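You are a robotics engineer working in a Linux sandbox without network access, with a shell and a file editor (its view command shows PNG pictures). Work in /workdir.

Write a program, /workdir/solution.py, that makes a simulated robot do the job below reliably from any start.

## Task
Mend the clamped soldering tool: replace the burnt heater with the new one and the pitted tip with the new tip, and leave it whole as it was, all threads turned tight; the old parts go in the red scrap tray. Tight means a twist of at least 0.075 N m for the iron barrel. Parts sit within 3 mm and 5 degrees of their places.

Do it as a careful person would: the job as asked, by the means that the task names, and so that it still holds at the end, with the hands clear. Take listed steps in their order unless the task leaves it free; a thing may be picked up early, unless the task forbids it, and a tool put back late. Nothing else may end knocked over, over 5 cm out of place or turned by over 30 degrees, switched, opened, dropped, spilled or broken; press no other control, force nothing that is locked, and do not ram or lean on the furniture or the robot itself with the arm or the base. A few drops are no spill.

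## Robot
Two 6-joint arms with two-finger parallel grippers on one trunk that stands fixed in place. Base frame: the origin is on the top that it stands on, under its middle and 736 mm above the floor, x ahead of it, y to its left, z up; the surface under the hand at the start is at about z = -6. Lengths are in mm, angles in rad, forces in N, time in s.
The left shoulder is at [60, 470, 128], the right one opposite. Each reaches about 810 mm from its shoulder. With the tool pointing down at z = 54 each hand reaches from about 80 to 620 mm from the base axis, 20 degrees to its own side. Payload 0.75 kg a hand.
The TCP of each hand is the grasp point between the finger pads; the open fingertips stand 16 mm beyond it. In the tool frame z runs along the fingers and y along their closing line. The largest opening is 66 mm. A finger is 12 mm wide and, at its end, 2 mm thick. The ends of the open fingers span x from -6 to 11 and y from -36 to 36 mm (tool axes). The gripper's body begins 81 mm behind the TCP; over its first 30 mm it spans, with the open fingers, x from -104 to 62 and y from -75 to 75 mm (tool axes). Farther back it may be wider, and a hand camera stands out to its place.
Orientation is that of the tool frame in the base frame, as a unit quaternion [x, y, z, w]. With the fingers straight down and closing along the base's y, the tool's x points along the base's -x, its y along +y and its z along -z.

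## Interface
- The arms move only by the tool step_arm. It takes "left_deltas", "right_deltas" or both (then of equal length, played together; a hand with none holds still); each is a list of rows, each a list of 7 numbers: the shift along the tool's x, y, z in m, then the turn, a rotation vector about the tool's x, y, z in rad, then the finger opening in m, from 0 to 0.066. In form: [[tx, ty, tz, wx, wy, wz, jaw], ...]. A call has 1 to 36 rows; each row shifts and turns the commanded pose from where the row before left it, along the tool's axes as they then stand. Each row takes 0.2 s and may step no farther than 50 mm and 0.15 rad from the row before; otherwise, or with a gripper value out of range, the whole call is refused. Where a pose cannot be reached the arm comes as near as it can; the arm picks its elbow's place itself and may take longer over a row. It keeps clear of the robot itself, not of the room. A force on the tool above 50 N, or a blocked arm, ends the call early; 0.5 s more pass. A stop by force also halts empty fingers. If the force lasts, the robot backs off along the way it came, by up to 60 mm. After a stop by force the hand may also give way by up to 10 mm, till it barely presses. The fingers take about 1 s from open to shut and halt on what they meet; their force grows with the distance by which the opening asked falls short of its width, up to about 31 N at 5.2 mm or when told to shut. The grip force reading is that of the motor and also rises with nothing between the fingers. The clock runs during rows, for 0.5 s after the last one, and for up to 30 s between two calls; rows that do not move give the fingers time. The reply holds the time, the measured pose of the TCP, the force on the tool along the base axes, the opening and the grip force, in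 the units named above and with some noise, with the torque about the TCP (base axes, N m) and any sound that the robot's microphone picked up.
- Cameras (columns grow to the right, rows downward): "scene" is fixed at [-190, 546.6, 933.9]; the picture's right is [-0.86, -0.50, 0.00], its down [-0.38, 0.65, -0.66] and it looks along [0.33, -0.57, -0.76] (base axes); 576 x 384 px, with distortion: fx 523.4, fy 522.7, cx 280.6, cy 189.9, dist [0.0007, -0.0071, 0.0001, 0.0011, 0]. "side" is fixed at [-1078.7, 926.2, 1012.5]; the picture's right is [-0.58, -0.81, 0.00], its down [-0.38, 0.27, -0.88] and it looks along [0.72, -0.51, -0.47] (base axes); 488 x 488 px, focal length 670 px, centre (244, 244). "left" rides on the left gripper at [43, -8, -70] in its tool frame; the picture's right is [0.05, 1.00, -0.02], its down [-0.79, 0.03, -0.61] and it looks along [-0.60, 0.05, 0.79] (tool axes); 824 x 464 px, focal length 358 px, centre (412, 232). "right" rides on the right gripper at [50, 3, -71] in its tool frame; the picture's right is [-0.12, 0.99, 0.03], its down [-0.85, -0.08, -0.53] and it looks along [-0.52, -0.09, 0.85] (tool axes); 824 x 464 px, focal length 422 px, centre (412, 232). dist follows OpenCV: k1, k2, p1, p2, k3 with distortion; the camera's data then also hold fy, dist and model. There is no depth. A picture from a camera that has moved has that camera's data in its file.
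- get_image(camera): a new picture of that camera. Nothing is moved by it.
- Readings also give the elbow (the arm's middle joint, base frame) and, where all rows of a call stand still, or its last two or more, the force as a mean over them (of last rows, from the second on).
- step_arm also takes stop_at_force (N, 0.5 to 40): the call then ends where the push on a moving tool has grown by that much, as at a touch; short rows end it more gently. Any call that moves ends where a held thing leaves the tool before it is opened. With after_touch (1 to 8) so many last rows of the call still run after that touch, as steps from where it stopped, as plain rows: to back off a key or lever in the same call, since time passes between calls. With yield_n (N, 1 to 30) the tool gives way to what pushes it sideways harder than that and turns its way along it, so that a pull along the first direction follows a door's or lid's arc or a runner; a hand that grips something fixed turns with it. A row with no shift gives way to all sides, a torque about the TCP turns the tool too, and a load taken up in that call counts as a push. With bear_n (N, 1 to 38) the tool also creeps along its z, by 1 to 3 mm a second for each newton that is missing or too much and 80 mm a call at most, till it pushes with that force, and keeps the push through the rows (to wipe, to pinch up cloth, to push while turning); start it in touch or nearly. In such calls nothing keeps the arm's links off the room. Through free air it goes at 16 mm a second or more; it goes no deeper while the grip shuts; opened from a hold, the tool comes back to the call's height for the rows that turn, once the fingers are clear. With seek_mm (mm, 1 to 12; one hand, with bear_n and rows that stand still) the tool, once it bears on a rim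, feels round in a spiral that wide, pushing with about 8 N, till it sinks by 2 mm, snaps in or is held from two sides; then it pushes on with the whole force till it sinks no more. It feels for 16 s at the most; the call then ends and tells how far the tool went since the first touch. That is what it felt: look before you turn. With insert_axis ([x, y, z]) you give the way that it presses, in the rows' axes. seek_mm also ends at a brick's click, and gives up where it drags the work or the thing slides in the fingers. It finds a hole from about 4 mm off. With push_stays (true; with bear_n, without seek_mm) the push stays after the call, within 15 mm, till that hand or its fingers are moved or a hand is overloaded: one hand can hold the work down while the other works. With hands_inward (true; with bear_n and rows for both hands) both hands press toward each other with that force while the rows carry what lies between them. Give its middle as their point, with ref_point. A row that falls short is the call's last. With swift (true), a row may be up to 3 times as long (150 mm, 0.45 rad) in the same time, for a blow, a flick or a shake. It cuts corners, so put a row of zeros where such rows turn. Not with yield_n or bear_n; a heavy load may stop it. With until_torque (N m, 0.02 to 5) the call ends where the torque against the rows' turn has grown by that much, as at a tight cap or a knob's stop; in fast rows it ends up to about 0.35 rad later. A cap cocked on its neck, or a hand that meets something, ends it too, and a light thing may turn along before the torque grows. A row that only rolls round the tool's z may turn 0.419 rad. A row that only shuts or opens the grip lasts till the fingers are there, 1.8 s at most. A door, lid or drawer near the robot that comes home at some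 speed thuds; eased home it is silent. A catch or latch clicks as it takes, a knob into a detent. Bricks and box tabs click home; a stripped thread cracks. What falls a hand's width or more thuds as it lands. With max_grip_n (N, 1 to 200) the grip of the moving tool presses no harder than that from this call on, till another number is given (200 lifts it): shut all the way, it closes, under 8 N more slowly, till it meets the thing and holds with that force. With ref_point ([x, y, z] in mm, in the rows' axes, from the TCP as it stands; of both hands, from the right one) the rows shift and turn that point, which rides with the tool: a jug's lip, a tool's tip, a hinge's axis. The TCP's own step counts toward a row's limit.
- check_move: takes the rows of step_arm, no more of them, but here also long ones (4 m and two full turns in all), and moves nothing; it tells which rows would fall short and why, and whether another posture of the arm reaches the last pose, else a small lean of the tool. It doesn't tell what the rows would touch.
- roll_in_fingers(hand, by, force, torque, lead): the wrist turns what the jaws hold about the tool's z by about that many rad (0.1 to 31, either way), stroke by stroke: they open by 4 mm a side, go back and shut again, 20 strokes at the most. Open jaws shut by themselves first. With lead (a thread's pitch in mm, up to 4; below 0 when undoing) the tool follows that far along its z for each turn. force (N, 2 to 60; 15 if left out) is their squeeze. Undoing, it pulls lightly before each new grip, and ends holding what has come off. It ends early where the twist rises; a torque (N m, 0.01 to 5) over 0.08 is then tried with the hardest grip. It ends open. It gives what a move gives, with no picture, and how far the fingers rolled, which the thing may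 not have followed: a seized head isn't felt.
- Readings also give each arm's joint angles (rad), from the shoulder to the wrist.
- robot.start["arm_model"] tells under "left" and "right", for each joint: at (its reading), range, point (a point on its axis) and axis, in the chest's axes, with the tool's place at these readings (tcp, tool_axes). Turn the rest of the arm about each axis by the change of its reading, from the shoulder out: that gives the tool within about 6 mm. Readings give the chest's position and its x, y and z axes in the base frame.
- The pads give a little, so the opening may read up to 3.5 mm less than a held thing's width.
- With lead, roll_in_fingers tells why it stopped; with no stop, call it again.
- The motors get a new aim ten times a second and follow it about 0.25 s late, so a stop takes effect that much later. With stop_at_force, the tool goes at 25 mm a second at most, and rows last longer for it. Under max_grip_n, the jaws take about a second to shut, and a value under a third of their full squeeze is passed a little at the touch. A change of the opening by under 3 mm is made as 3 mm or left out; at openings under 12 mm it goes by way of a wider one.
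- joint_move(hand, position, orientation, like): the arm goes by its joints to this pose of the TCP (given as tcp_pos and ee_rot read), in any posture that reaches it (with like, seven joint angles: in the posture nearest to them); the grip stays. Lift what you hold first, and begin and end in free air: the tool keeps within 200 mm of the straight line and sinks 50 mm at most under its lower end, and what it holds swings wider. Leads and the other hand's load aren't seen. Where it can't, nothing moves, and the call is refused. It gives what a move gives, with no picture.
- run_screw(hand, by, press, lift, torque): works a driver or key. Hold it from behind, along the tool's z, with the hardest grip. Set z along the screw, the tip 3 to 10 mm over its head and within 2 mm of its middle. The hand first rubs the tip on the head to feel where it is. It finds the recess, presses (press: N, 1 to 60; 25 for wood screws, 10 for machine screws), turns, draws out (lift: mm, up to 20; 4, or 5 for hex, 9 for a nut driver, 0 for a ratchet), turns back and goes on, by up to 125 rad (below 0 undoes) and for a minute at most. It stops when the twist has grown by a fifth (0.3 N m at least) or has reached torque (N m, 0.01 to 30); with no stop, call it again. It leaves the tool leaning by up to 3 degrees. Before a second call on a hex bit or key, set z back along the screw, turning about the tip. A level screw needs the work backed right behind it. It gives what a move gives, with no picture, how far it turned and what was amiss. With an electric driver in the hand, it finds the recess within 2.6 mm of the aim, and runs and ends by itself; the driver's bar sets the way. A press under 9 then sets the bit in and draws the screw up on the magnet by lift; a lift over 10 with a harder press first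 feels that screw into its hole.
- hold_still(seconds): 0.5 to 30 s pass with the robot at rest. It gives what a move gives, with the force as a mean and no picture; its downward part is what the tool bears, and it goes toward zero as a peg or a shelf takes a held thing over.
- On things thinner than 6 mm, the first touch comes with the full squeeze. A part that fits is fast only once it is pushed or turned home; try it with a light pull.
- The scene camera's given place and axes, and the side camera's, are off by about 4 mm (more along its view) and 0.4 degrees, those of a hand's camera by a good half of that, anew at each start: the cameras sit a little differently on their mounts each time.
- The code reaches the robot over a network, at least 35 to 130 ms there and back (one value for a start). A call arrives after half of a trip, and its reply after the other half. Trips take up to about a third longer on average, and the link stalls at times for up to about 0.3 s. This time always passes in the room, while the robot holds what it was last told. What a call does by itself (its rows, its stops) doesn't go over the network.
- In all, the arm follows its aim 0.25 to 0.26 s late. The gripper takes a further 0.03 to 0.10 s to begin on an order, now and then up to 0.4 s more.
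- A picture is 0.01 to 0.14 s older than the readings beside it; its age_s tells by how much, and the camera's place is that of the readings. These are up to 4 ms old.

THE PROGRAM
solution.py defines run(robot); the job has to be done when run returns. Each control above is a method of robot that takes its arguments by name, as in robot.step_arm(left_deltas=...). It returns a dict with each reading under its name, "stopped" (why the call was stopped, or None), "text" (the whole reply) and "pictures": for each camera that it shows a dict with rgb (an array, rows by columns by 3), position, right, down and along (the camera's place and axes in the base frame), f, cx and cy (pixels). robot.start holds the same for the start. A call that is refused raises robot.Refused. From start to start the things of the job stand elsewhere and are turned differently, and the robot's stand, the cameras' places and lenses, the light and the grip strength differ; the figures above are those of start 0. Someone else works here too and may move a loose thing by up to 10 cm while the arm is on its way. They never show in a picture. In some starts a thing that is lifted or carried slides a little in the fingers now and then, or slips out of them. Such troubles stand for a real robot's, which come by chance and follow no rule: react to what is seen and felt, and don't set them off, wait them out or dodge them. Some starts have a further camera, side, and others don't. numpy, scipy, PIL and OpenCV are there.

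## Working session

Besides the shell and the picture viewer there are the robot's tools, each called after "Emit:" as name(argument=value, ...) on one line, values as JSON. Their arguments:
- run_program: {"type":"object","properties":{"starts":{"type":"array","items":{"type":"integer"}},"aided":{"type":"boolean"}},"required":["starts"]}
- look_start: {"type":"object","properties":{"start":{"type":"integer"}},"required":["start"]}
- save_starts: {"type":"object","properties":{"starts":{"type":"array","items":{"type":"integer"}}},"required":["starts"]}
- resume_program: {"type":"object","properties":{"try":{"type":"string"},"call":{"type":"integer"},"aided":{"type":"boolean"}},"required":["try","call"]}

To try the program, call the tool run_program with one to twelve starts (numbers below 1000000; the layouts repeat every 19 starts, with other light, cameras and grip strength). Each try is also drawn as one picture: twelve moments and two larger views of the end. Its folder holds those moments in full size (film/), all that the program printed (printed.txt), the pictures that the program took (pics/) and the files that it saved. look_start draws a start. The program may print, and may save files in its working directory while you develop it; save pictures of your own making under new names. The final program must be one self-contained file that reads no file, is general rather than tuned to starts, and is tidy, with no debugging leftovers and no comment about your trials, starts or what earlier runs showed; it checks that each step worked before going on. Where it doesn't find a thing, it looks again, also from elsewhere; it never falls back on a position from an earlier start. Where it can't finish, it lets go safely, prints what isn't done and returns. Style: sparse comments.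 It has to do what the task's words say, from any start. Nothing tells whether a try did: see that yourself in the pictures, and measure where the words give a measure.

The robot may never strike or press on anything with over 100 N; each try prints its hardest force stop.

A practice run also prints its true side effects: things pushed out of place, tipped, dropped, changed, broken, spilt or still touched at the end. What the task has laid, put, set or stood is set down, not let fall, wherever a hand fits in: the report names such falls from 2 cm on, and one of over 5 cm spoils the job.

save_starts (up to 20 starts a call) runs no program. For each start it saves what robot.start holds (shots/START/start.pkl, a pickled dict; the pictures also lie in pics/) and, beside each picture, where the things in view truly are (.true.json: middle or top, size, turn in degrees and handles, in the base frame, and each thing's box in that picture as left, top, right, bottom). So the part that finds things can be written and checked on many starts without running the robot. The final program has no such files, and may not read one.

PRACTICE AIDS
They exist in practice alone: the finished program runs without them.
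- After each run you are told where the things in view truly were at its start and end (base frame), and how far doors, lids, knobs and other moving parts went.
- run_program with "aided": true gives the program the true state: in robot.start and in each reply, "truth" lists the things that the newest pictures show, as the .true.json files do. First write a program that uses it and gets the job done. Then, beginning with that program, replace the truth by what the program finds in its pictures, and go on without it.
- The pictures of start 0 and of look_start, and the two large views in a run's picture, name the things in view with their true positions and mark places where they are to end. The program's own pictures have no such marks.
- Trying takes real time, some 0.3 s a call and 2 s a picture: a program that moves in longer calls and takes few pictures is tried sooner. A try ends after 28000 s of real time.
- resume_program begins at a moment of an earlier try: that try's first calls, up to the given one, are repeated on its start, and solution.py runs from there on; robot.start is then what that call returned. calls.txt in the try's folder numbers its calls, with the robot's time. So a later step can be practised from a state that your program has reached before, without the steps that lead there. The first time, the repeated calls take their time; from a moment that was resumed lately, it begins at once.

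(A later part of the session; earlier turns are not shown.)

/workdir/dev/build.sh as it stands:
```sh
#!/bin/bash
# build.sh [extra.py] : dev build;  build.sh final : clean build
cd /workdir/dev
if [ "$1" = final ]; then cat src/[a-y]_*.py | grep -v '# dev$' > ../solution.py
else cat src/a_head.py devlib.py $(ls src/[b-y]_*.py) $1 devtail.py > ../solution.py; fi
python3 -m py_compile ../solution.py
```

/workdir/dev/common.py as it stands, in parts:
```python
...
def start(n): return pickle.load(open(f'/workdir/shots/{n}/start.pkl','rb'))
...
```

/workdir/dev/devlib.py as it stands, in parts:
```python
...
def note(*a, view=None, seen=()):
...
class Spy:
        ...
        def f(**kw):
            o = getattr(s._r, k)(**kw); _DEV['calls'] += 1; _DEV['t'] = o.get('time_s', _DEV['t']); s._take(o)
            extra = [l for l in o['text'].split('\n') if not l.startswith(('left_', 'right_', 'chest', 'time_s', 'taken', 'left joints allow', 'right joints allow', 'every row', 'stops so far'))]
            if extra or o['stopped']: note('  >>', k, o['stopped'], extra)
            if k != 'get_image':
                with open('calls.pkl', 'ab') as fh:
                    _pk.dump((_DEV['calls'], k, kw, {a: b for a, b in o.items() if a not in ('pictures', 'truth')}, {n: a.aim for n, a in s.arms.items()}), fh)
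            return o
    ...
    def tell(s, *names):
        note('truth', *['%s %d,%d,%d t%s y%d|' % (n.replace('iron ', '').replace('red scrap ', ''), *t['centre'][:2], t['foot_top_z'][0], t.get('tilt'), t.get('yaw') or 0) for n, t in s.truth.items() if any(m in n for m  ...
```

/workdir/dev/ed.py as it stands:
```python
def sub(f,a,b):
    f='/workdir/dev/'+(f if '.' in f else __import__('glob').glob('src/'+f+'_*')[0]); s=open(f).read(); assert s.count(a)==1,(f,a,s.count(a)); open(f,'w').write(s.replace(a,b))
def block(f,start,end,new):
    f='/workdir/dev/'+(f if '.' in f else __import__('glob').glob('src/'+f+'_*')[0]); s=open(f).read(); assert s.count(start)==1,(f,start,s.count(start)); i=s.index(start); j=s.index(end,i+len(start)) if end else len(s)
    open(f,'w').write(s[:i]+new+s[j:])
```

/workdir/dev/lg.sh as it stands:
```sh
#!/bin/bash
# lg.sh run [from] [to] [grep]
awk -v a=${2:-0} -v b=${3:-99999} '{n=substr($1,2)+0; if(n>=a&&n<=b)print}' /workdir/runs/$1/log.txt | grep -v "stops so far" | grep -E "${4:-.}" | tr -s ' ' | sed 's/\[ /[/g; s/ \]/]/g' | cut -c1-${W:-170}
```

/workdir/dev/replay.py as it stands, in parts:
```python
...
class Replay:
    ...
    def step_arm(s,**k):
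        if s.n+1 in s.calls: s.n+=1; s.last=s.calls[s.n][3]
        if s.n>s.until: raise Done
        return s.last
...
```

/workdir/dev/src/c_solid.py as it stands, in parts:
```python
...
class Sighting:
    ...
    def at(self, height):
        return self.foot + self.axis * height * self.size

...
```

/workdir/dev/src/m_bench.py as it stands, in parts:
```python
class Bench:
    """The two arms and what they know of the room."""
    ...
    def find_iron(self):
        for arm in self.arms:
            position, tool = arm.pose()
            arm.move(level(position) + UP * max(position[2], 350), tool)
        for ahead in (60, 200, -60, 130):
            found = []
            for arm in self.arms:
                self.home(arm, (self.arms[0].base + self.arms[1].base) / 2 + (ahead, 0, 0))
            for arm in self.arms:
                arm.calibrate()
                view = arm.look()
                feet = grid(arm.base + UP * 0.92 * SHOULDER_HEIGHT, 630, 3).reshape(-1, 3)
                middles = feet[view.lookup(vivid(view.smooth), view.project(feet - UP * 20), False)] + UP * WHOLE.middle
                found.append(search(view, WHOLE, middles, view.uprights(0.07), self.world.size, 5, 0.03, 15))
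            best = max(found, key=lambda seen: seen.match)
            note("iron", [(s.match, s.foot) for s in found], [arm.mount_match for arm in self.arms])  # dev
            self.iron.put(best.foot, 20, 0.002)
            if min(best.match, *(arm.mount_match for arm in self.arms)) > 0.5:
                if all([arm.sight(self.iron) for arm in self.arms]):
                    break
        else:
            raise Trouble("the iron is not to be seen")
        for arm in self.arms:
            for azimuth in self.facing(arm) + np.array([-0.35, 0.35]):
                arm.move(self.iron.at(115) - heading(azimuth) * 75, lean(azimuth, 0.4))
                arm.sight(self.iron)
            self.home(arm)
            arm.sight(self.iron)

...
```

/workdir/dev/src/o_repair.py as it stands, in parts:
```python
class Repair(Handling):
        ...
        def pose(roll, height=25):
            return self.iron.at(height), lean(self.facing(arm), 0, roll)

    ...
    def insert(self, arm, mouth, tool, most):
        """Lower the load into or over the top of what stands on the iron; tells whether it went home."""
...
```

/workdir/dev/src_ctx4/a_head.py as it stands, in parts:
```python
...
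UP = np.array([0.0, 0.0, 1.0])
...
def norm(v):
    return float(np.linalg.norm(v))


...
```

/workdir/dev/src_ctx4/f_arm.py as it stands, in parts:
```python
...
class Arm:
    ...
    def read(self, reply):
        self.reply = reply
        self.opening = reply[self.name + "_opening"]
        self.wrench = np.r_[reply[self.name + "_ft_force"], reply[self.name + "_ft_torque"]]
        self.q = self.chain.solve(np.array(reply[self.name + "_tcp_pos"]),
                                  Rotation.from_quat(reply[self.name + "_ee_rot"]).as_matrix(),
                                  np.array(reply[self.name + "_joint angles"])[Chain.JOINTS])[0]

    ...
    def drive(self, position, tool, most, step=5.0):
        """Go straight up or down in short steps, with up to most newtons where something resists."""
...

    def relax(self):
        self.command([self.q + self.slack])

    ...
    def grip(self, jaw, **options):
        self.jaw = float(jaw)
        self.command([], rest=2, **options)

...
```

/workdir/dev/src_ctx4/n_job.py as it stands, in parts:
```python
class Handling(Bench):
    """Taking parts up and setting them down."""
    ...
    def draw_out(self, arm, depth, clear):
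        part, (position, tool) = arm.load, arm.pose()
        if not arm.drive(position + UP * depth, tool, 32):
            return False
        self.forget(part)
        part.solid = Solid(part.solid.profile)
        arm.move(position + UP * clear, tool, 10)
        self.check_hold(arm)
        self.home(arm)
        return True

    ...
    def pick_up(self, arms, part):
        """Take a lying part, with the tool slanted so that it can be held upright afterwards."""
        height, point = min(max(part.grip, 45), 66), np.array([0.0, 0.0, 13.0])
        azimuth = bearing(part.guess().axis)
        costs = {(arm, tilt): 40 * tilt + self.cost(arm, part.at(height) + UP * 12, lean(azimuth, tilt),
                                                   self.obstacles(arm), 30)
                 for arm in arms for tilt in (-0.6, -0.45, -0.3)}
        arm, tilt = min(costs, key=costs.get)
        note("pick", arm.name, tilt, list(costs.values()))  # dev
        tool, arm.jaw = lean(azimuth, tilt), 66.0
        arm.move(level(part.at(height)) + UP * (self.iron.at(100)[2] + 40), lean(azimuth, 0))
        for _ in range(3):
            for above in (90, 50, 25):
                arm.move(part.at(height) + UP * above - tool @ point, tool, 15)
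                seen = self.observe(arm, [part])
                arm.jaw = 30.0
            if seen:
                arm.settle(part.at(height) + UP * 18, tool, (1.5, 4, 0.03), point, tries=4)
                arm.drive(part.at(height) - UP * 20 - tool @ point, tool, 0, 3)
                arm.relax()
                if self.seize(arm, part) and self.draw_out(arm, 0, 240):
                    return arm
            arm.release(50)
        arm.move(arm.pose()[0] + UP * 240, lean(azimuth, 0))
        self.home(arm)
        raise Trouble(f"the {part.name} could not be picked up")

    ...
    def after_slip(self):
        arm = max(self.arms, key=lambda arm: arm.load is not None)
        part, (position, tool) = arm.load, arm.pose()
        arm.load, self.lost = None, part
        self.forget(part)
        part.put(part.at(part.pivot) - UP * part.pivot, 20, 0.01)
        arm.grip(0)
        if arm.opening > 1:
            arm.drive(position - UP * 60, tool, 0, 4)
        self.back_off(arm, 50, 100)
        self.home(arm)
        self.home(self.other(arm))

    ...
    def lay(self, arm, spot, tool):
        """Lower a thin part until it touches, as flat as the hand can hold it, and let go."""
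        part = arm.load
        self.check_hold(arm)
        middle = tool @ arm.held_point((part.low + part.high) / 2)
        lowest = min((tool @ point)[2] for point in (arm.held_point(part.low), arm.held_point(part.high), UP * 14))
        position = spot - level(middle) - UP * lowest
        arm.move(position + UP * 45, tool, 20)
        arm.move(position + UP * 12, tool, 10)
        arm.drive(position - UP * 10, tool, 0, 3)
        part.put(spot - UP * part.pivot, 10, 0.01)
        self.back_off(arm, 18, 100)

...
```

View /workdir/runs/028_start68/film.png

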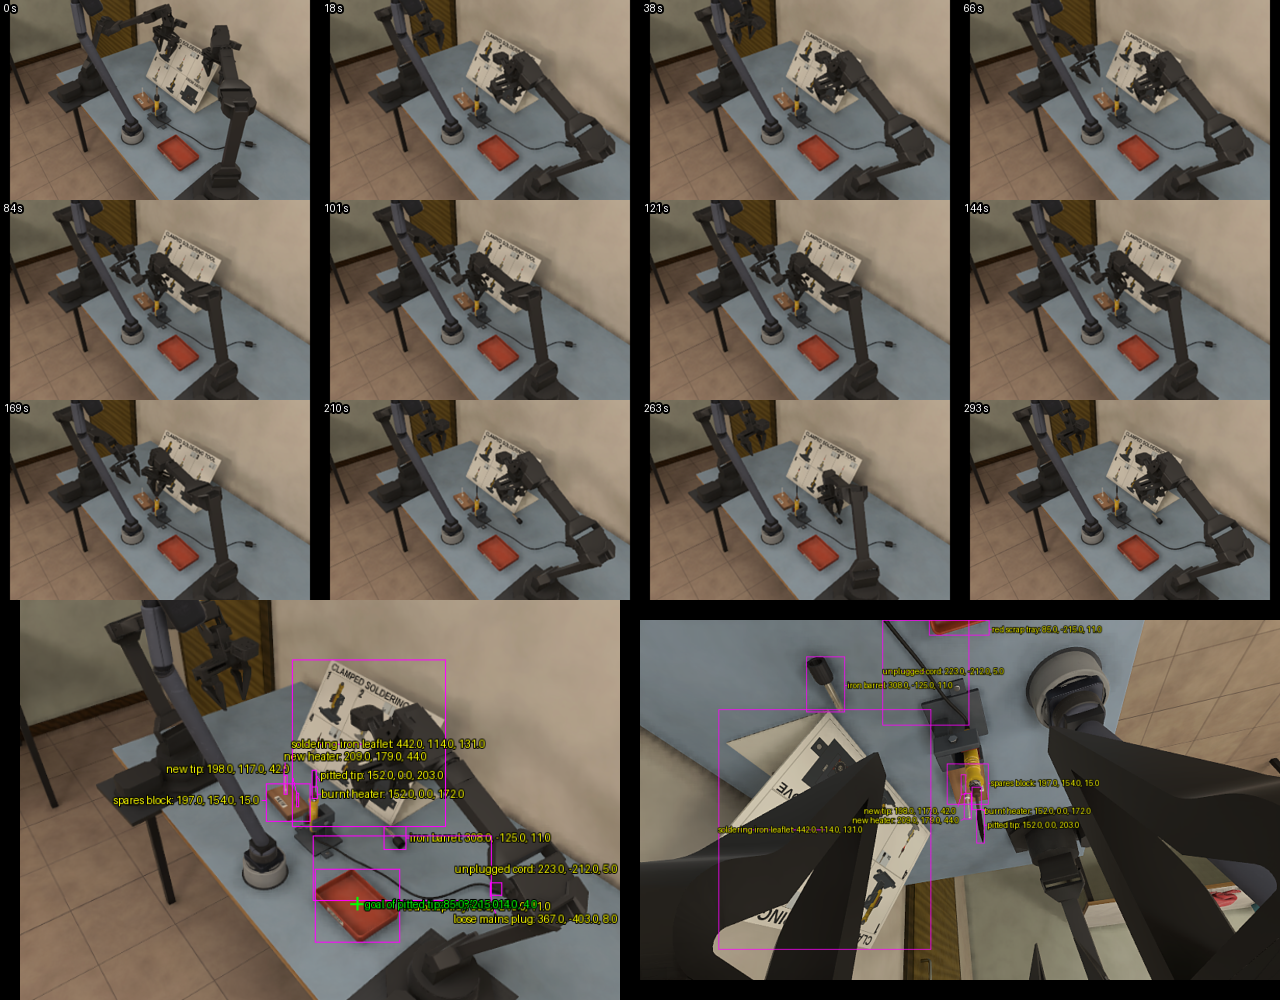

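```bash
cd /workdir/dev; cat > t19.py <<'EOF'
import re,glob,sys
for d in sorted(sum((glob.glob(f'/workdir/runs/{p}*') for p in sys.argv[1:]),[])):
    mode=None; out=[]
    for l in open(d+'/log.txt'):
        w=l.replace('[',' ').replace(']',' ').split()
        if len(w)<4: continue
        if w[2]=='spot': mode='P'; out.append('\n   P z%.0f:'%float(w[5]))
        if w[2]=='tray' : 
            if mode!='T': out.append(' | T:')
            mode='T'
        if w[2] in('STEP','find'): mode=None
        if mode and w[2]=='drive': out.append(' %s%.1f(%.0f)'%('+' if float(w[3]) else '',float(w[4]),float(w[10])))
    print(d[-11:],''.join(out).replace('\n',''))
EOF
python3 t19.py 027 028; ./lg.sh 028_start68 0 60 'iron \[|truth' | cut -c1-250
```

```text
027_start52    P z5: 3.7(4) 3.3(3) 3.3(4) 0.8(11) | T: 2.6(4) 2.6(4) 3.6(4) 0.4(20) | T: 3.3(4) 2.7(4) 3.1(3) 1.7(9) 1.2(11) 1.2(11) 0.4(10)
027_start60    P z4: 3.1(4) 3.1(4) 3.0(5) 3.0(4) 1.1(19) | T: 3.4(4) 3.4(3) 2.9(3) -0.0(10) | T: 2.9(4) 2.3(4) 2.6(3) 3.1(4) 0.2(14)
027_start65    P z6: 4.4(4) 4.3(5) 3.8(5) 0.4(19) | T: 2.5(3) 2.5(1) 2.3(4) 1.8(2) 0.5(16) | T: 2.5(4) 3.3(4) 2.6(2) 2.6(6) 1.3(9) 0.8(9)
028_start66    P z2: 4.0(3) 4.0(5) 4.4(4) 0.6(20) | T: 3.8(4) 3.7(3) 0.2(13) | T: 2.0(4) 2.6(4) 2.7(3) 2.3(3) 0.9(10)
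028_start67    P z2: 2.8(4) 2.9(4) 3.0(4) 2.5(1) 1.4(17) -0.0(25) | T: 2.8(4) 3.5(2) 3.3(7) 0.0(13) | T: 4.1(3) 3.8(3) 3.1(5) 0.1(17)
028_start68    P z8: 3.4(2) 3.4(2) 0.3(3)
028_start69    P z4: 2.7(4) 3.1(5) 3.2(4) 2.1(14) 0.3(20) | T: 2.7(4) 2.4(2) 2.4(1) 2.1(2) 0.9(3) | T: 2.7(2) 2.7(4) 2.2(4) 2.9(3) 0.9(1)
028_start70    P z5: 3.0(2) 2.0(4) 2.3(4) 2.7(4) 3.2(3) 0.9(13) | T: 3.7(1) 3.5(4) 2.5(13) 0.2(25) | T: 3.5(4) 4.3(4) 3.6(3) 0.2(14)
028_start71    P z5: 3.3(3) 2.9(3) 3.5(4) 3.1(3) 1.5(10) -0.0(12) | T: 3.4(3) 3.3(4) 0.7(20) | T: 2.4(5) 3.2(4) 2.4(7) 0.7(13)
028_start72    P z9: 2.9(3) 2.7(4) 2.2(3) 2.7(3) 1.8(4) 2.1(3) 1.1(9) | T: 3.2(3) 3.1(3) 3.4(2) 1.5(11) 0.1(19) | T: 3.1(3) 3.2(4) 2.5(3) 0.5(11)
028_start73    P z6: 2.6(3) 2.0(4) 2.2(3) 1.1(2) | T: 3.3(4) 2.3(4) 2.6(5) 0.3(22) | T: 2.9(4) 3.4(4) 3.0(4) 1.9(7) -0.0(18)
028_start74    P z8: 3.6(4) 3.0(4) 3.2(4) 2.9(5) -0.0(16) | T: 2.6(1) 2.8(3) 3.4(3) 1.6(7) 0.1(9) | T: 2.2(4) 3.2(3) 3.3(3) 2.4(4) 1.9(8) 0.1(12)
028_start75    P z3: 2.8(4) 3.0(3) 2.9(3) 3.5(4) 1.0(9) | T: 2.7(3) 2.9(4) 2.6(4) 3.0(3) 1.7(6) 0.1(16) | T: 3.2(5) 2.0(0) 3.2(4) 2.0(1) 0.6(14)
#14 18s iron [(np.float64(0.8090992155741203), array([166.05, -0.46, 128.65])), (np.float64(0.7842055992488894), array([124.9 , 23.42, 136.87]))] [np.float64(0.8748397904
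```

```bash
cd /workdir/dev; cat devlib.py devtail.py; cat > /tmp/e.py <<'EOF'
import sys; sys.path.insert(0,'/workdir/dev')
from ed import *
sub('f','''    def relax(self):''','''    def touch_down(self, depth):
        """Go down by up to depth until the hand is halted, and the force tells that friction is not the cause."""
        (position, tool), free = self.pose(), max(self.wrench[2], 3.0)
        for most in (0, 4, 8):
            if self.drive(position - UP * depth, tool, most, 3) or self.wrench[2] > free + 5:
                break

    def relax(self):''')
sub('n','''                arm.drive(part.at(height) - UP * 20 - tool @ point, tool, 0, 3)
''','''                arm.touch_down(38)
''')
sub('n','''            arm.drive(position - UP * 60, tool, 0, 4)
''','''            arm.touch_down(60)
''')
sub('n','''        part, (position, tool) = arm.load, arm.pose()
        arm.load, self.lost = None, part
''','''        part = self.lost = arm.load
        arm.load = None
''')
sub('n','''        position, tool = arm.pose()
        arm.drive(position - UP * 30, tool, 0, 3)
''','''        arm.touch_down(32)
''')
sub('n','''        arm.drive(position - UP * 10, tool, 0, 3)
''','''        arm.touch_down(24)
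''')
EOF
python3 /tmp/e.py && ./build.sh; grep -h "heard\|left the tool" ../runs/02[6-8]*/log.txt | sed 's/.*>>//' | cut -c1-110 | sort | uniq -c | sort -rn | head
```

```text
import pickle as _pk, time as _time, os as _os
np.set_printoptions(precision=2, suppress=True, linewidth=220)
_DEV = {'n': 0, 'calls': 0, 't': 0.0, 'on': False}
def note(*a, view=None, seen=()):
    if not _DEV['on']: return
    tag = ''
    if view is not None:
        _DEV['n'] += 1; tag = ' [v%d]' % _DEV['n']; _os.makedirs('v', exist_ok=True)
        d = {k: v for k, v in view.__dict__.items() if k not in ('smooth', '_edges', 'rgb', 'hidden')}
        d['rgb'] = cv2.imencode('.png', view.rgb)[1]; d['hidden'] = cv2.imencode('.png', view.hidden)[1]
        _pk.dump((d, [(s.solid.__dict__, s.foot, s.axis, s.size, s.match) for s in seen if s is not None], [str(x) for x in a]), open('v/%d.pkl' % _DEV['n'], 'wb'))
    with open('log.txt', 'a') as f:
        print('#%d %.0fs' % (_DEV['calls'], _DEV['t']), *[round(float(x), 3) if isinstance(x, (float, np.floating)) else x for x in a], tag, file=f)
class Spy:
    def __init__(s, robot):
        s._r = robot; s.start = robot.start; s.Refused = robot.Refused; s.truth = {}; s.arms = {}; _DEV['on'] = True; s._take(robot.start); _pk.dump(robot.start, open('start.pkl', 'wb'))
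    def _take(s, o):
        for t in o.get('truth') or []:
            if 'centre' in t: s.truth[t['name']] = t
    def __getattr__(s, k):
        def f(**kw):
            o = getattr(s._r, k)(**kw); _DEV['calls'] += 1; _DEV['t'] = o.get('time_s', _DEV['t']); s._take(o)
            extra = [l for l in o['text'].split('\n') if not l.startswith(('left_', 'right_', 'chest', 'time_s', 'taken', 'left joints allow', 'right joints allow', 'every row', 'stops so far'))]
            if extra or o['stopped']: note('  >>', k, o['stopped'], extra)
            if k != 'get_image':
                with open('calls.pkl', 'ab') as fh:
                    _pk.dump((_DEV['calls'], k, kw, {a: b for a, b in o.items() if a not in ('pictures', 'truth')}, {n: a.aim for n, a in s.arms.items()}), fh)
            return o
        return f
    def tell(s, *names):
        note('truth', *['%s %d,%d,%d t%s y%d|' % (n.replace('iron ', '').replace('red scrap ', ''), *t['centre'][:2], t['foot_top_z'][0], t.get('tilt'), t.get('yaw') or 0) for n, t in s.truth.items() if any(m in n for m in names) and 'foot_top_z' in t and 'leaf' not in n and 'plug' not in n]) if s.truth else None



_run = run
def run(robot):
    try: _run(robot)
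    except Exception as e:
        import traceback; note('CRASH', traceback.format_exc()); print('CRASH', repr(e))
     13  step_arm None ['heard: pop'] 
     12  step_arm None ['heard: snap'] 
```

```bash
cd /workdir/dev; cat > h1.py <<'EOF'


# drop each of these parts once, when it has been brought to the home pose
_DROP = {'barrel', 'new tip', 'new heater', 'pitted tip', 'burnt heater'}
_home = Bench.home
def _h(self, arm, toward=None):
    _home(self, arm, toward)
    if arm.load and arm.load.name in _DROP:
        _DROP.discard(arm.load.name); note('HACKDROP', arm.load.name)
        for jaw in (arm.opening + 8, 0):
            self.robot.step_arm(**{arm.name + '_deltas': [[0.0] * 6 + [jaw / 1000]] * 3})
        arm.grip(0)
Bench.home = _h
_fl = Handling.find_lost
def _f(self, part):
    try: _fl(self, part); note('FOUND', part.name, part.at(part.pivot), part in self.lying)
    finally: self.robot.tell(part.name)
Handling.find_lost = _f
EOF
./build.sh h1.py
```

```text
(no output)
```

Emit:
run_program(starts=[68,72,75], aided=true)

```text
start 68: the program ran to its end; ended at 430 s after 304 calls; force stops 0; side effects: none; picture: runs/029_start68/film.png
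truly, at the start (base frame, mm): new tip middle [198.0, 117.0, 42.0], turned -97.0 degrees; new heater middle [209.0, 179.0, 44.0], turned -100.0 degrees; iron barrel middle [152.0, 0.0, 175.0], turned -95.0 degrees; red scrap tray top [85.0, -215.0, 4.0], turned -95.0 degrees; soldering iron leaflet middle [438.0, 114.0, 131.0], turned -93.0 degrees; unplugged cord middle [223.0, -212.0, 5.0]; spares block middle [197.0, 154.0, 15.0], turned -100.0 degrees; loose mains plug middle [367.0, -403.0, 8.0], turned -57.0 degrees; red scrap tray middle [85.0, -215.0, 11.0], turned -95.0 degrees
truly, at the end (base frame, mm): new tip middle [198.0, 117.0, 42.0], turned -97.0 degrees; new heater middle [209.0, 179.0, 44.0], turned -100.0 degrees; iron barrel middle [57.0, -69.0, 11.0], turned -20.0 degrees; burnt heater middle [152.0, 0.0, 172.0], turned -95.0 degrees; pitted tip middle [152.0, 0.0, 203.0], turned -130.0 degrees; red scrap tray top [85.0, -215.0, 4.0], turned -95.0 degrees; red scrap tray middle [85.0, -215.0, 11.0], turned -95.0 degrees; spares block middle [197.0, 154.0, 15.0], turned -100.0 degrees; unplugged cord middle [223.0, -212.0, 5.0]; soldering iron leaflet middle [438.0, 114.0, 131.0], turned -93.0 degrees; loose mains plug middle [367.0, -403.0, 8.0], turned -57.0 degrees
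Not done: taking off the barrel, scrapping the pitted tip, scrapping the burnt heater, fitting the new heater, fitting the new tip, screwing on the barrel (the barrel could not be picked up).

start 72: the program ran to its end; ended at 445 s after 247 calls; force stops 0; side effects: none; picture: runs/029_start72/film.png
truly, at the start (base frame, mm): new tip middle [136.0, 103.0, 39.0], turned -79.0 degrees; new heater middle [114.0, 157.0, 41.0], turned -80.0 degrees; iron barrel middle [134.0, -7.0, 165.0], turned -85.0 degrees; red scrap tray top [103.0, -231.0, 3.0], turned -85.0 degrees; unplugged cord middle [225.0, -204.0, 4.0]; soldering iron leaflet middle [332.0, 199.0, 142.0], turned -87.0 degrees; loose mains plug middle [379.0, -370.0, 7.0], turned -46.0 degrees; red scrap tray middle [103.0, -231.0, 10.0], turned -85.0 degrees
truly, at the end (base frame, mm): new tip middle [136.0, 103.0, 39.0], turned -79.0 degrees; new heater middle [114.0, 157.0, 41.0], turned -80.0 degrees; iron barrel middle [153.0, -50.0, 15.0], turned -74.0 degrees; burnt heater middle [134.0, -7.0, 163.0], turned -85.0 degrees; pitted tip middle [134.0, -8.0, 192.0], turned 180.0 degrees; red scrap tray top [103.0, -231.0, 3.0], turned -85.0 degrees; red scrap tray middle [103.0, -231.0, 10.0], turned -85.0 degrees; spares block middle [111.0, 130.0, 14.0], turned -80.0 degrees; soldering iron leaflet middle [332.0, 199.0, 142.0], turned -87.0 degrees; unplugged cord middle [225.0, -204.0, 4.0]; loose mains plug middle [379.0, -370.0, 7.0], turned -46.0 degrees
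Not done: taking off the barrel, scrapping the pitted tip, scrapping the burnt heater, fitting the new heater, fitting the new tip, screwing on the barrel (the barrel could not be picked up).

start 75: the program ran to its end; ended at 423 s after 244 calls; force stops 1, the hardest at 50 N; side effects: iron barrel is still touched; picture: runs/029_start75/film.png
truly, at the start (base frame, mm): new tip middle [62.0, 212.0, 35.0], turned -161.0 degrees; new heater middle [50.0, 265.0, 37.0], turned -77.0 degrees; iron barrel middle [93.0, 27.0, 167.0], turned -96.0 degrees; red scrap tray top [19.0, -186.0, -3.0], turned -96.0 degrees; loose mains plug middle [262.0, -418.0, 1.0], turned -95.0 degrees; soldering iron leaflet middle [375.0, 32.0, 128.0], turned -106.0 degrees; spares block middle [48.0, 237.0, 9.0], turned -77.0 degrees
truly, at the end (base frame, mm): new tip middle [62.0, 212.0, 35.0], turned -161.0 degrees; new heater middle [50.0, 265.0, 37.0], turned -77.0 degrees; iron barrel middle [118.0, 60.0, 13.0], turned -26.0 degrees; burnt heater middle [95.0, 37.0, 167.0], turned -97.0 degrees; pitted tip middle [96.0, 47.0, 196.0], turned -174.0 degrees; red scrap tray top [19.0, -186.0, -3.0], turned -96.0 degrees; spares block middle [48.0, 237.0, 9.0], turned -77.0 degrees; soldering iron leaflet middle [375.0, 32.0, 128.0], turned -106.0 degrees; unplugged cord middle [181.0, -182.0, -2.0]; red scrap tray middle [19.0, -186.0, 5.0], turned -96.0 degrees; loose mains plug middle [262.0, -418.0, 1.0], turned -95.0 degrees
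CRASH AttributeError("'NoneType' object has no attribute 'at'")
```

```bash
cd /workdir/runs; ls | wc -l; for d in 02[1-8]*; do [ -f $d/log.txt ] && echo -n "$d:$(grep -c surprise $d/log.txt)/$(grep -c swung $d/log.txt) "; done; echo; cd ../dev; cat > t20.py <<'EOF'
import re,glob,sys
import numpy as np
# own-camera sightings of a held part that moved noticeably
for d in sorted(sum((glob.glob(f'/workdir/runs/{p}*') for p in sys.argv[1:]),[])):
    try: L=open(d+'/log.txt').read().split('\n')
    except: continue
    for l in L:
        if ' sight ' not in l: continue
        v=[np.array(x.split(),float) for x in re.findall(r'\[([-\d. e]+)\]',l)]
        if len(v)<3: continue
        if abs(v[2][0]-.25)<.08 and .45<v[2][1]<.75 and v[2][2]<.9 and np.linalg.norm(v[0])>1.5 and ('new' in l or 'barrel' in l): print(d[-11:],re.sub(' +',' ',l)[:110])
EOF
python3 t20.py 027 028 024 | head -40
```

```text
86
021_start48:7/0 021_start49:4/0 021_start50:6/0 021_start51:6/0 021_start52:14/3 021_start53:1/0 021_start54:2/0 021_start55:4/0 023_start49:2/0 023_start52:3/0 023_start57:2/0 023_start58:4/0 023_start59:9/0 023_start60:0/0 023_start61:0/0 023_start62:8/0 024_start52:60/4 024_start59:4/0 024_start60:0/0 024_start61:1/0 024_start63:1/0 024_start64:6/0 025_start52:1/0 025_start60:0/0 025_start65:3/0 025_start66:0/0 025_start67:2/0 025_start68:0/0 026_start65:0/0 027_start52:5/0 027_start60:4/0 027_start65:3/0 028_start66:7/0 028_start67:8/0 028_start68:0/0 028_start69:1/0 028_start70:6/0 028_start71:9/0 028_start72:1/0 028_start73:2/0 028_start74:2/0 028_start75:3/2 
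024_start59 #518 599s sight left new heater 0.82 72 [-0.9 0.5 1.37] [-1.05 -0.72] [0.31 0.46 0.76] 0.995 [v276]
024_start61 #330 411s sight left new heater 0.79 150 [-0.12 1. 1.77] [ 0.13 -0.65] [0.23 0.52 0.65] 1.006 [v141]
024_start63 #330 402s sight left new heater 0.75 137 [ 0.14 -0.97 1.89] [-0.08 0.88] [0.25 0.59 0.81] 0.881 [v132]
024_start63 #432 516s sight right new heater 0.67 147 [-0.97 0.06 4.04] [-0.03 1.89] [0.29 0.52 0.85] 0.881 [v224]
024_start63 #432 516s sight right new tip 0.68 45 [-1.32 0.03 3.58] [ 1.17 -0.08] [0.3 0.46 0.83] 0.881 [v225]
024_start63 #438 522s sight right new heater 0.77 117 [-0.93 -0.51 3.6 ] [0.27 0.42] [0.27 0.46 0.8 ] 0.881 [v233]
024_start64 #495 664s sight right new heater 0.73 108 [-1.18 0. 3.96] [0.68 0.13] [0.31 0.5 0.82] 0.881 [v259]
024_start64 #507 675s sight right new heater 0.74 84 [-1.33 -0.05 4.1 ] [0.59 0.16] [0.29 0.49 0.8 ] 0.881 [v267]
024_start64 #515 683s sight right new heater 0.69 37 [-2.3 -0.24 -3.4 ] [ 0.46 -0.05] [0.28 0.47 0.78] 0.881 [v274]
027_start52 #181 223s sight right barrel 0.71 255 [-0.53 -0.13 -3.16] [ 0.15 -0.05] [0.24 0.58 0.66] 0.895 [v85]
027_start52 #356 460s sight left new heater 0.79 147 [-0.09 0.84 1.57] [ 0.09 -0.92] [0.24 0.59 0.77] 0.893 [v166]
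027_start52 #471 591s sight right new heater 0.81 75 [-1.27 0.3 2.72] [-0.24 -0.53] [0.29 0.46 0.8 ] 0.895 [v264]
027_start65 #333 428s sight left new heater 0.77 150 [-0.27 1.04 1.6 ] [ 0.36 -1.89] [0.22 0.52 0.68] 1.002 [v161]
027_start65 #436 545s sight left new heater 0.71 112 [-1.32 -0.08 4.14] [-0.23 -1.25] [0.3 0.47 0.87] 1.001 [v257]
028_start67 #441 573s sight left new tip 0.73 63 [-1.33 0.01 4.44] [ 0.81 -0.97] [0.29 0.47 0.81] 0.908 [v258]
028_start67 #449 582s sight left new heater 0.74 110 [-0.86 0.17 2.72] [ 0.71 -0.7 ] [0.32 0.5 0.84] 0.908 [v267]
028_start67 #458 591s sight left new heater 0.82 72 [-1.33 -0.09 3.18] [ 0.49 -1.09] [0.3 0.47 0.81] 0.908 [v275]
028_start69 #462 614s sight right new heater 0.69 149 [-1.3 -0.1 4.71] [ 0.78 -0.16] [0.3 0.55 0.86] 0.892 [v255]
028_start69 #468 620s sight right new heater 0.75 115 [-1.62 0.25 5.21] [0.86 0.66] [0.27 0.49 0.8 ] 0.892 [v264]
028_start69 #478 631s sight right new heater 0.61 83 [-1.83 -0.08 5.07] [0.68 0.26] [0.27 0.47 0.78] 0.892 [v273]
028_start69 #488 640s sight right new heater 0.54 70 [-2.89 -0.29 -2.31] [ 0.35 -0.17] [0.28 0.47 0.78] 0.892 [v281]
028_start69 #488 640s sight right new heater 0.54 70 [-2.89 -0.29 -2.31] [ 0.35 -0.17] [0.28 0.47 0.78] 0.892 [v282]
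028_start70 #441 577s sight right new tip 0.71 57 [-1.14 -0.1 3.88] [ 0.82 -0.29] [0.29 0.5 0.74] 0.991 [v241]
028_start70 #447 583s sight right new heater 0.74 112 [-0.97 -0.04 3.61] [ 0.39 -0.53] [0.31 0.5 0.74] 0.991 [v250]
028_start70 #456 592s sight right new heater 0.86 70 [-1.11 -0.04 3.52] [ 0.35 -0.44] [0.29 0.47 0.71] 0.991 [v259]
028_start71 #331 451s sight left new heater 0.68 143 [0.13 0.27 1.73] [ 0.67 -1.36] [0.24 0.58 0.81] 0.897 [v157]
028_start71 #440 584s sight right new heater 0.84 75 [-1.11 0.18 1.72] [-0.38 -0.17] [0.29 0.46 0.83] 0.897 [v257]
028_start71 #448 593s sight right new heater 0.63 49 [-2.3 0.23 -4.48] [-0.51 -0.19] [0.28 0.46 0.83] 0.897 [v265]
028_start71 #448 593s sight right new heater 0.63 49 [-2.3 0.23 -4.48] [-0.51 -0.19] [0.28 0.46 0.83] 0.897 [v266]
028_start72 #408 508s sight right new tip 0.68 69 [-1.6 0.34 4.69] [ 0.94 -0.26] [0.26 0.47 0.88] 0.873 [v262]
028_start72 #413 513s sight right new heater 0.75 116 [-1.49 0.52 3.97] [ 0.73 -0.45] [0.28 0.46 0.84] 0.873 [v270]
028_start72 #422 521s sight right new heater 0.78 82 [-1.59 0.28 3.88] [ 0.74 -0.68] [0.28 0.46 0.85] 0.873 [v279]
028_start74 #325 422s sight left new heater 0.76 146 [-0.28 1.16 1.31] [-0. -0.62] [0.23 0.55 0.72] 0.953 [v154]
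028_start74 #448 566s sight left new heater 0.79 109 [-0.56 -0.1 2.39] [-0.15 -0.62] [0.31 0.48 0.85] 0.953 [v258]
028_start75 #415 545s sight left barrel 0.7 271 [ 0.35 -0.03 -5.18] [ 1.47 -0.34] [0.25 0.58 0.75] 0.916 [v234]
028_start75 #426 554s sight left new heater 0.71 108 [-1.05 0.42 4.94] [ 0.22 -1.26] [0.3 0.53 0.82] 0.916 [v260]
028_start75 #426 554s sight left new tip 0.71 59 [-1.99 0.43 6.63] [ 0.84 -0.44] [0.28 0.49 0.77] 0.916 [v261]
028_start75 #433 562s sight left new heater 0.73 114 [-1.17 0.51 4.48] [ 0.29 -0.81] [0.29 0.49 0.78] 0.916 [v269]
028_start75 #445 574s sight left new heater 0.75 87 [-1.28 0.41 4.65] [ 0.31 -0.99] [0.28 0.48 0.76] 0.916 [v278]
028_start75 #453 581s sight left new heater 0.78 20 [-0.56 0.04 1.5 ] [ 0.16 -1.41] [0.27 0.46 0.73] 0.916 [v285]
```

```bash
cd /workdir/dev; W=130 ./lg.sh 028_start75 0 9999 'swung|surprise|seize|STEP'; W=130 ./lg.sh 028_start75 408 416 | head; echo; W=130 ./lg.sh 027_start52 0 9999 'swung|surprise|seize|STEP|loose'; W=130 ./lg.sh 027_start52 174 182 'barrel|spot'
```

```text
#142 177s surprise 28.628 
#142 177s surprise 28.628 
#168 215s STEP taking off the barrel 
#176 224s seize pitted tip 5.0 
#216 287s STEP scrapping the pitted tip 
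#224 297s seize burnt heater 2.6 
#260 352s STEP scrapping the burnt heater 
#274 376s seize new heater 2.6 
#328 434s STEP fitting the new heater 
#346 459s seize new tip 5.3 
#380 496s swung 0.632 [-0.47 0.01 -0.88] [v204]
#389 508s swung 0.434 [-0.49 0.06 -0.87] [v213]
#399 523s STEP fitting the new tip 
#408 533s seize barrel 22.1 
#415 545s surprise 53.251 
#572 740s STEP screwing on the barrel 
#408 533s seize barrel 22.1 
#410 536s sight left barrel 0.72 249 [0.04 0.28 -0.17] [-0.26 0.75] [0.8 0.94 1.] 0.916 [v230]
#411 538s choose right 16.903 0.0 [49.46 -107.82 193.18] [0.18 0.7 -0.7] 
#413 541s sight right iron 0.7 175 [0.86 1.39 -0.19] [-0.49 -0.97] [4.5 5.23 3.14] 0.916 [v231]
#413 541s sight right new heater 0.77 105 [0.37 0.8 -0.28] [0.15 -1.39] [0.53 0.78 2.77] 0.916 [v232]
#413 541s sight right new tip 0.77 88 [1.65 5.77 -0.92] [2.36 -0.93] [0.56 0.76 3.02] 0.916 [v233]
#415 545s sight left barrel 0.7 271 [0.35 -0.03 -5.18] [1.47 -0.34] [0.25 0.58 0.75] 0.916 [v234]
#415 545s surprise 53.251 
#416 545s sight right iron 0.74 175 [0.81 2.66 -1.1] [-0.28 -0.7] [0.43 0.59 2.36] 0.915 [v235]
#416 545s sight right barrel 0.93 134 [-0.38 0.11 0.42] [1.52 -1.68] [4.68 5.19 5.] 0.915 [v236]

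#144 185s loose 10.698 [1, 2] -5.0 
#165 208s surprise 22.114 
#181 223s surprise 27.449 
#199 251s STEP taking off the barrel 
#216 268s seize pitted tip 5.0 
#250 326s STEP scrapping the pitted tip 
#258 335s seize burnt heater 2.5 
#292 390s STEP scrapping the burnt heater 
#306 411s seize new heater 2.5 
#369 474s STEP fitting the new heater 
#384 494s seize new tip 5.4 
#431 544s surprise 19.274 
#432 544s surprise 77.019 
#434 548s STEP fitting the new tip 
#444 559s seize barrel 21.6 
#493 612s surprise 22.436 
#564 722s STEP screwing on the barrel 
#174 215s sight right barrel 0.69 246 [0.02 0. -0.03] [-0.13 -0.34] [0.11 0.21 0.43] 0.896 [v71]
#176 218s sight right barrel 0.69 246 [0.07 0. -0.09] [0.15 -0.03] [0.24 0.58 0.66] 0.896 [v74]
#177 218s sight left barrel 0.91 58 [0.6 -1.78 0.51] [0.59 0.19] [0.95 1.49 1.94] 0.896 [v77]
#178 218s sight right barrel 0.68 246 [0.06 -0. -0.07] [0.24 -0.13] [0.11 0.2 0.43] 0.895 [v79]
#181 223s sight right barrel 0.71 255 [-0.53 -0.13 -3.16] [0.15 -0.05] [0.24 0.58 0.66] 0.895 [v85]
#182 223s sight left barrel 0.81 131 [0.37 -1.07 -0.19] [0.25 1.51] [1.32 1.69 2.1] 0.895 [v87]
```

```bash
cd /workdir/dev; grep -A22 CRASH ../runs/029_start75/log.txt | grep -v '\^\^' | tail -12 | cut -c1-150; for r in 68 72 75; do echo == $r; W=230 ./lg.sh 029_start$r 0 9999 'HACK|FOUND|pick|seize|>>|TROUBLE|SLIP' | sed 's/np.float64(\([-0-9]*\)[.0-9e-]*)/\1/g'; done; python3 -c "
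import pickle;s=pickle.load(open('/workdir/runs/029_start75/start.pkl','rb'));print(s['arm_model']['left']['range'])"
```

```text
    job.do(*steps[0][1:])
  File "solution.py", line 1703, in do
    if step(*arguments):
  File "solution.py", line 1549, in remove_barrel
    if self.barrel not in self.standing and not self.park(self.take(self.barrel, self.arms)):
  File "solution.py", line 1543, in take
    return self.pick_up(arms, part)
  File "solution.py", line 1319, in pick_up
    if self.seize(arm, part) and self.draw_out(arm, 0, 240):
  File "solution.py", line 1205, in seize
    self.world.learn(lambda: np.array([arm.held_point(h)[1] for h in (0, 80)]), 0.2 * np.eye(2))
  File "solution.py", line 489, in learn
== 68
#165 203s HACKDROP barrel 
#166 204s >> step_arm None ['heard: thud'] 
#168 207s SLIPPED 
#209 331s FOUND barrel [54.97 -64.73 8.38] True 
#209 331s pick right -0.3 [160, 162, 153, 156, 162, 153] 
#213 354s >> step_arm None ["right hand out of reach, approached as far as the arm can: row 2 (row 2: the arm would meet the robot's body; short by 12.0 mm and 0.0 rad)"] 
#214 354s >> step_arm None ["right hand out of reach, approached as far as the arm can: row 1 (row 1: the arm would meet the robot's body; short by 18.0 mm and 0.017 rad)"] 
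#216 356s >> step_arm None ["right hand out of reach, approached as far as the arm can: row 1 (row 1: the arm would meet the robot's body; short by 18.0 mm and 0.017 rad)"] 
#217 356s >> step_arm None ["right hand out of reach, approached as far as the arm can: row 1 (row 1: the arm would meet the robot's body; short by 18.0 mm and 0.017 rad)"] 
#219 357s >> step_arm None ["right hand out of reach, approached as far as the arm can: row 1 (row 1: the arm would meet the robot's body; short by 30.0 mm and 0.0 rad)"] 
#220 358s >> step_arm None ["right hand out of reach, approached as far as the arm can: row 1 (row 1: the arm would meet the robot's body; short by 33.0 mm and 0.017 rad)"] 
#221 359s >> step_arm None ["right hand out of reach, approached as far as the arm can: row 1 (row 1: the arm would meet the robot's body; short by 31.0 mm and 0.017 rad)"] 
#222 360s >> step_arm None ["right hand out of reach, approached as far as the arm can: row 1 (row 1: the arm would meet the robot's body; short by 35.0 mm and 0.017 rad)"] 
#223 360s >> step_arm None ["right hand out of reach, approached as far as the arm can: row 1 (row 1: the arm would meet the robot's body; short by 8.0 mm and 0.017 rad)"] 
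#224 361s >> step_arm None ["right hand out of reach, approached as far as the arm can: row 1 (row 1: the arm would meet the robot's body; short by 9.0 mm and 0.017 rad)"] 
#225 362s >> step_arm None ["right hand out of reach, approached as far as the arm can: row 1 (row 1: the arm would meet the robot's body; short by 7.0 mm and 0.017 rad)"] 
#226 362s >> step_arm None ["right hand out of reach, approached as far as the arm can: row 1 (row 1: the arm would meet the robot's body; short by 7.0 mm and 0.017 rad)"] 
#227 363s >> step_arm None ["right hand out of reach, approached as far as the arm can: row 1 (row 1: the arm would meet the robot's body; short by 13.0 mm and 0.035 rad)"] 
#228 364s >> step_arm None ["right hand out of reach, approached as far as the arm can: row 1 (row 1: the arm would meet the robot's body; short by 15.0 mm and 0.035 rad)"] 
#229 365s >> step_arm None ["right hand out of reach, approached as far as the arm can: row 1 (row 1: the arm would meet the robot's body; short by 7.0 mm and 0.017 rad)"] 
#230 366s >> step_arm None ["right hand out of reach, approached as far as the arm can: row 1 (row 1: the arm would meet the robot's body; short by 8.0 mm and 0.017 rad)"] 
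#231 366s >> step_arm None ["right hand out of reach, approached as far as the arm can: row 1 (row 1: the arm would meet the robot's body; short by 14.0 mm and 0.035 rad)"] 
#232 367s >> step_arm None ["right hand out of reach, approached as far as the arm can: row 1 (row 1: the arm would meet the robot's body; short by 14.0 mm and 0.035 rad)"] 
#233 368s >> step_arm None ["right hand out of reach, approached as far as the arm can: row 1 (row 1: the arm would meet the robot's body; short by 20.0 mm and 0.035 rad)"] 
#234 368s >> step_arm None ["right hand out of reach, approached as far as the arm can: row 1 (row 1: the arm would meet the robot's body; short by 23.0 mm and 0.035 rad)"] 
#236 371s seize barrel 0.0 
#241 376s >> step_arm None ["right hand out of reach, approached as far as the arm can: row 1 (row 1: the arm would meet the robot's body; short by 15.0 mm and 0.017 rad)"] 
#242 377s >> step_arm None ["right hand out of reach, approached as far as the arm can: row 1 (row 1: the arm would meet the robot's body; short by 18.0 mm and 0.0 rad)"] 
#244 378s >> step_arm None ["right hand out of reach, approached as far as the arm can: row 1 (row 1: the arm would meet the robot's body; short by 19.0 mm and 0.0 rad)"] 
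#245 378s >> step_arm None ["right hand out of reach, approached as far as the arm can: row 1 (row 1: the arm would meet the robot's body; short by 16.0 mm and 0.017 rad)"] 
#247 379s >> step_arm None ["right hand out of reach, approached as far as the arm can: row 1 (row 1: the arm would meet the robot's body; short by 30.0 mm and 0.0 rad)"] 
#248 380s >> step_arm None ["right hand out of reach, approached as far as the arm can: row 1 (row 1: the arm would meet the robot's body; short by 32.0 mm and 0.0 rad)"] 
#249 381s >> step_arm None ["right hand out of reach, approached as far as the arm can: row 1 (row 1: the arm would meet the robot's body; short by 32.0 mm and 0.0 rad)"] 
#250 382s >> step_arm None ["right hand out of reach, approached as far as the arm can: row 1 (row 1: the arm would meet the robot's body; short by 33.0 mm and 0.017 rad)"] 
#251 382s >> step_arm None ["right hand out of reach, approached as far as the arm can: row 1 (row 1: the arm would meet the robot's body; short by 8.0 mm and 0.017 rad)"] 
#252 383s >> step_arm None ["right hand out of reach, approached as far as the arm can: row 1 (row 1: the arm would meet the robot's body; short by 8.0 mm and 0.017 rad)"] 
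#253 384s >> step_arm None ["right hand out of reach, approached as far as the arm can: row 1 (row 1: the arm would meet the robot's body; short by 7.0 mm and 0.017 rad)"] 
#254 385s >> step_arm None ["right hand out of reach, approached as far as the arm can: row 1 (row 1: the arm would meet the robot's body; short by 8.0 mm and 0.017 rad)"] 
#255 385s >> step_arm None ["right hand out of reach, approached as far as the arm can: row 1 (row 1: the arm would meet the robot's body; short by 14.0 mm and 0.035 rad)"] 
#256 386s >> step_arm None ["right hand out of reach, approached as far as the arm can: row 1 (row 1: the arm would meet the robot's body; short by 13.0 mm and 0.035 rad)"] 
#257 387s >> step_arm None ["right hand out of reach, approached as far as the arm can: row 1 (row 1: the arm would meet the robot's body; short by 8.0 mm and 0.017 rad)"] 
#258 388s >> step_arm None ["right hand out of reach, approached as far as the arm can: row 1 (row 1: the arm would meet the robot's body; short by 8.0 mm and 0.017 rad)"] 
#259 388s >> step_arm None ["right hand out of reach, approached as far as the arm can: row 1 (row 1: the arm would meet the robot's body; short by 15.0 mm and 0.035 rad)"] 
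#260 389s >> step_arm None ["right hand out of reach, approached as far as the arm can: row 1 (row 1: the arm would meet the robot's body; short by 14.0 mm and 0.035 rad)"] 
#261 390s >> step_arm None ["right hand out of reach, approached as far as the arm can: row 1 (row 1: the arm would meet the robot's body; short by 21.0 mm and 0.035 rad)"] 
#262 390s >> step_arm None ["right hand out of reach, approached as far as the arm can: row 1 (row 1: the arm would meet the robot's body; short by 19.0 mm and 0.035 rad)"] 
#264 393s seize barrel 0.0 
#269 398s >> step_arm None ["right hand out of reach, approached as far as the arm can: row 1 (row 1: the arm would meet the robot's body; short by 14.0 mm and 0.017 rad)"] 
#270 399s >> step_arm None ["right hand out of reach, approached as far as the arm can: row 1 (row 1: the arm would meet the robot's body; short by 20.0 mm and 0.017 rad)"] 
#272 400s >> step_arm None ["right hand out of reach, approached as far as the arm can: row 1 (row 1: the arm would meet the robot's body; short by 19.0 mm and 0.017 rad)"] 
#273 400s >> step_arm None ["right hand out of reach, approached as far as the arm can: row 1 (row 1: the arm would meet the robot's body; short by 20.0 mm and 0.017 rad)"] 
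#275 401s >> step_arm None ["right hand out of reach, approached as far as the arm can: row 1 (row 1: the arm would meet the robot's body; short by 30.0 mm and 0.0 rad)"] 
#276 402s >> step_arm None ["right hand out of reach, approached as far as the arm can: row 1 (row 1: the arm would meet the robot's body; short by 37.0 mm and 0.017 rad)"] 
#277 403s >> step_arm None ["right hand out of reach, approached as far as the arm can: row 1 (row 1: the arm would meet the robot's body; short by 35.0 mm and 0.0 rad)"] 
#278 404s >> step_arm None ["right hand out of reach, approached as far as the arm can: row 1 (row 1: the arm would meet the robot's body; short by 35.0 mm and 0.0 rad)"] 
#279 404s >> step_arm None ["right hand out of reach, approached as far as the arm can: row 1 (row 1: the arm would meet the robot's body; short by 7.0 mm and 0.017 rad)"] 
#280 405s >> step_arm None ["right hand out of reach, approached as far as the arm can: row 1 (row 1: the arm would meet the robot's body; short by 9.0 mm and 0.017 rad)"] 
#281 406s >> step_arm None ["right hand out of reach, approached as far as the arm can: row 1 (row 1: the arm would meet the robot's body; short by 8.0 mm and 0.017 rad)"] 
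#282 407s >> step_arm None ["right hand out of reach, approached as far as the arm can: row 1 (row 1: the arm would meet the robot's body; short by 8.0 mm and 0.017 rad)"] 
#283 408s >> step_arm None ["right hand out of reach, approached as far as the arm can: row 1 (row 1: the arm would meet the robot's body; short by 15.0 mm and 0.035 rad)"] 
#284 408s >> step_arm None ["right hand out of reach, approached as far as the arm can: row 1 (row 1: the arm would meet the robot's body; short by 14.0 mm and 0.035 rad)"] 
#285 409s >> step_arm None ["right hand out of reach, approached as far as the arm can: row 1 (row 1: the arm would meet the robot's body; short by 8.0 mm and 0.017 rad)"] 
#286 410s >> step_arm None ["right hand out of reach, approached as far as the arm can: row 1 (row 1: the arm would meet the robot's body; short by 9.0 mm and 0.017 rad)"] 
#287 410s >> step_arm None ["right hand out of reach, approached as far as the arm can: row 1 (row 1: the arm would meet the robot's body; short by 14.0 mm and 0.035 rad)"] 
#288 411s >> step_arm None ["right hand out of reach, approached as far as the arm can: row 1 (row 1: the arm would meet the robot's body; short by 14.0 mm and 0.035 rad)"] 
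#289 412s >> step_arm None ["right hand out of reach, approached as far as the arm can: row 1 (row 1: the arm would meet the robot's body; short by 20.0 mm and 0.035 rad)"] 
#290 413s >> step_arm None ["right hand out of reach, approached as far as the arm can: row 1 (row 1: the arm would meet the robot's body; short by 20.0 mm and 0.035 rad)"] 
#292 415s seize barrel 0.0 
#296 422s TROUBLE the barrel could not be picked up 
== 72
#161 198s HACKDROP barrel 
#162 199s >> step_arm None ['heard: thud'] 
#164 202s SLIPPED 
#212 352s FOUND barrel [121.76 -160.11 7.56] True 
#212 352s pick right -0.6 [849, 740, 643, -23, -17, -11] 
#239 437s TROUBLE the barrel could not be picked up 
== 75
#167 211s HACKDROP barrel 
#168 212s >> step_arm None ['heard: thud, thud'] 
#170 215s SLIPPED 
#205 336s >> step_arm stopped in row 14 (right hand): the force on the tool passed its limit at 50 N (the readings are from after the stop); the commanded pose is now the measured one ['stopped in row 14 (right hand): the force on
#207 337s >> step_arm None ["right hand out of reach, approached as far as the arm can: row 1 (row 1: the arm would meet the robot's body; short by 10.0 mm and 0.035 rad)"] 
#208 338s >> step_arm None ["right hand out of reach, approached as far as the arm can: row 1 (row 1: the arm would meet the robot's body; short by 26.0 mm and 0.07 rad)"] 
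#210 339s >> step_arm None ["right hand out of reach, approached as far as the arm can: row 1 (row 1: the arm would meet the robot's body; short by 28.0 mm and 0.07 rad)"] 
#211 340s >> step_arm None ["right hand out of reach, approached as far as the arm can: row 1 (row 1: the arm would meet the robot's body; short by 27.0 mm and 0.07 rad)"] 
#220 369s FOUND barrel [111.94 58.29 6.49] True 
#220 369s pick left -0.6 [119, 120, 131, 895, 467, 130] 
#244 423s seize barrel 8.2 
 return self.pick_up(arms, part)
 File "solution.py", line 1319, in pick_up
 if self.seize(arm, part) and self.draw_out(arm, 0, 240):
 File "solution.py", line 1205, in seize
[[-3.05433, 3.05433], [-1.81514, 1.22173], [0.0, 0.0], [0.03491, 3.10669], [-3.05433, 3.05433], [-1.8326, 2.19911], [-3.05433, 3.05433]]
```

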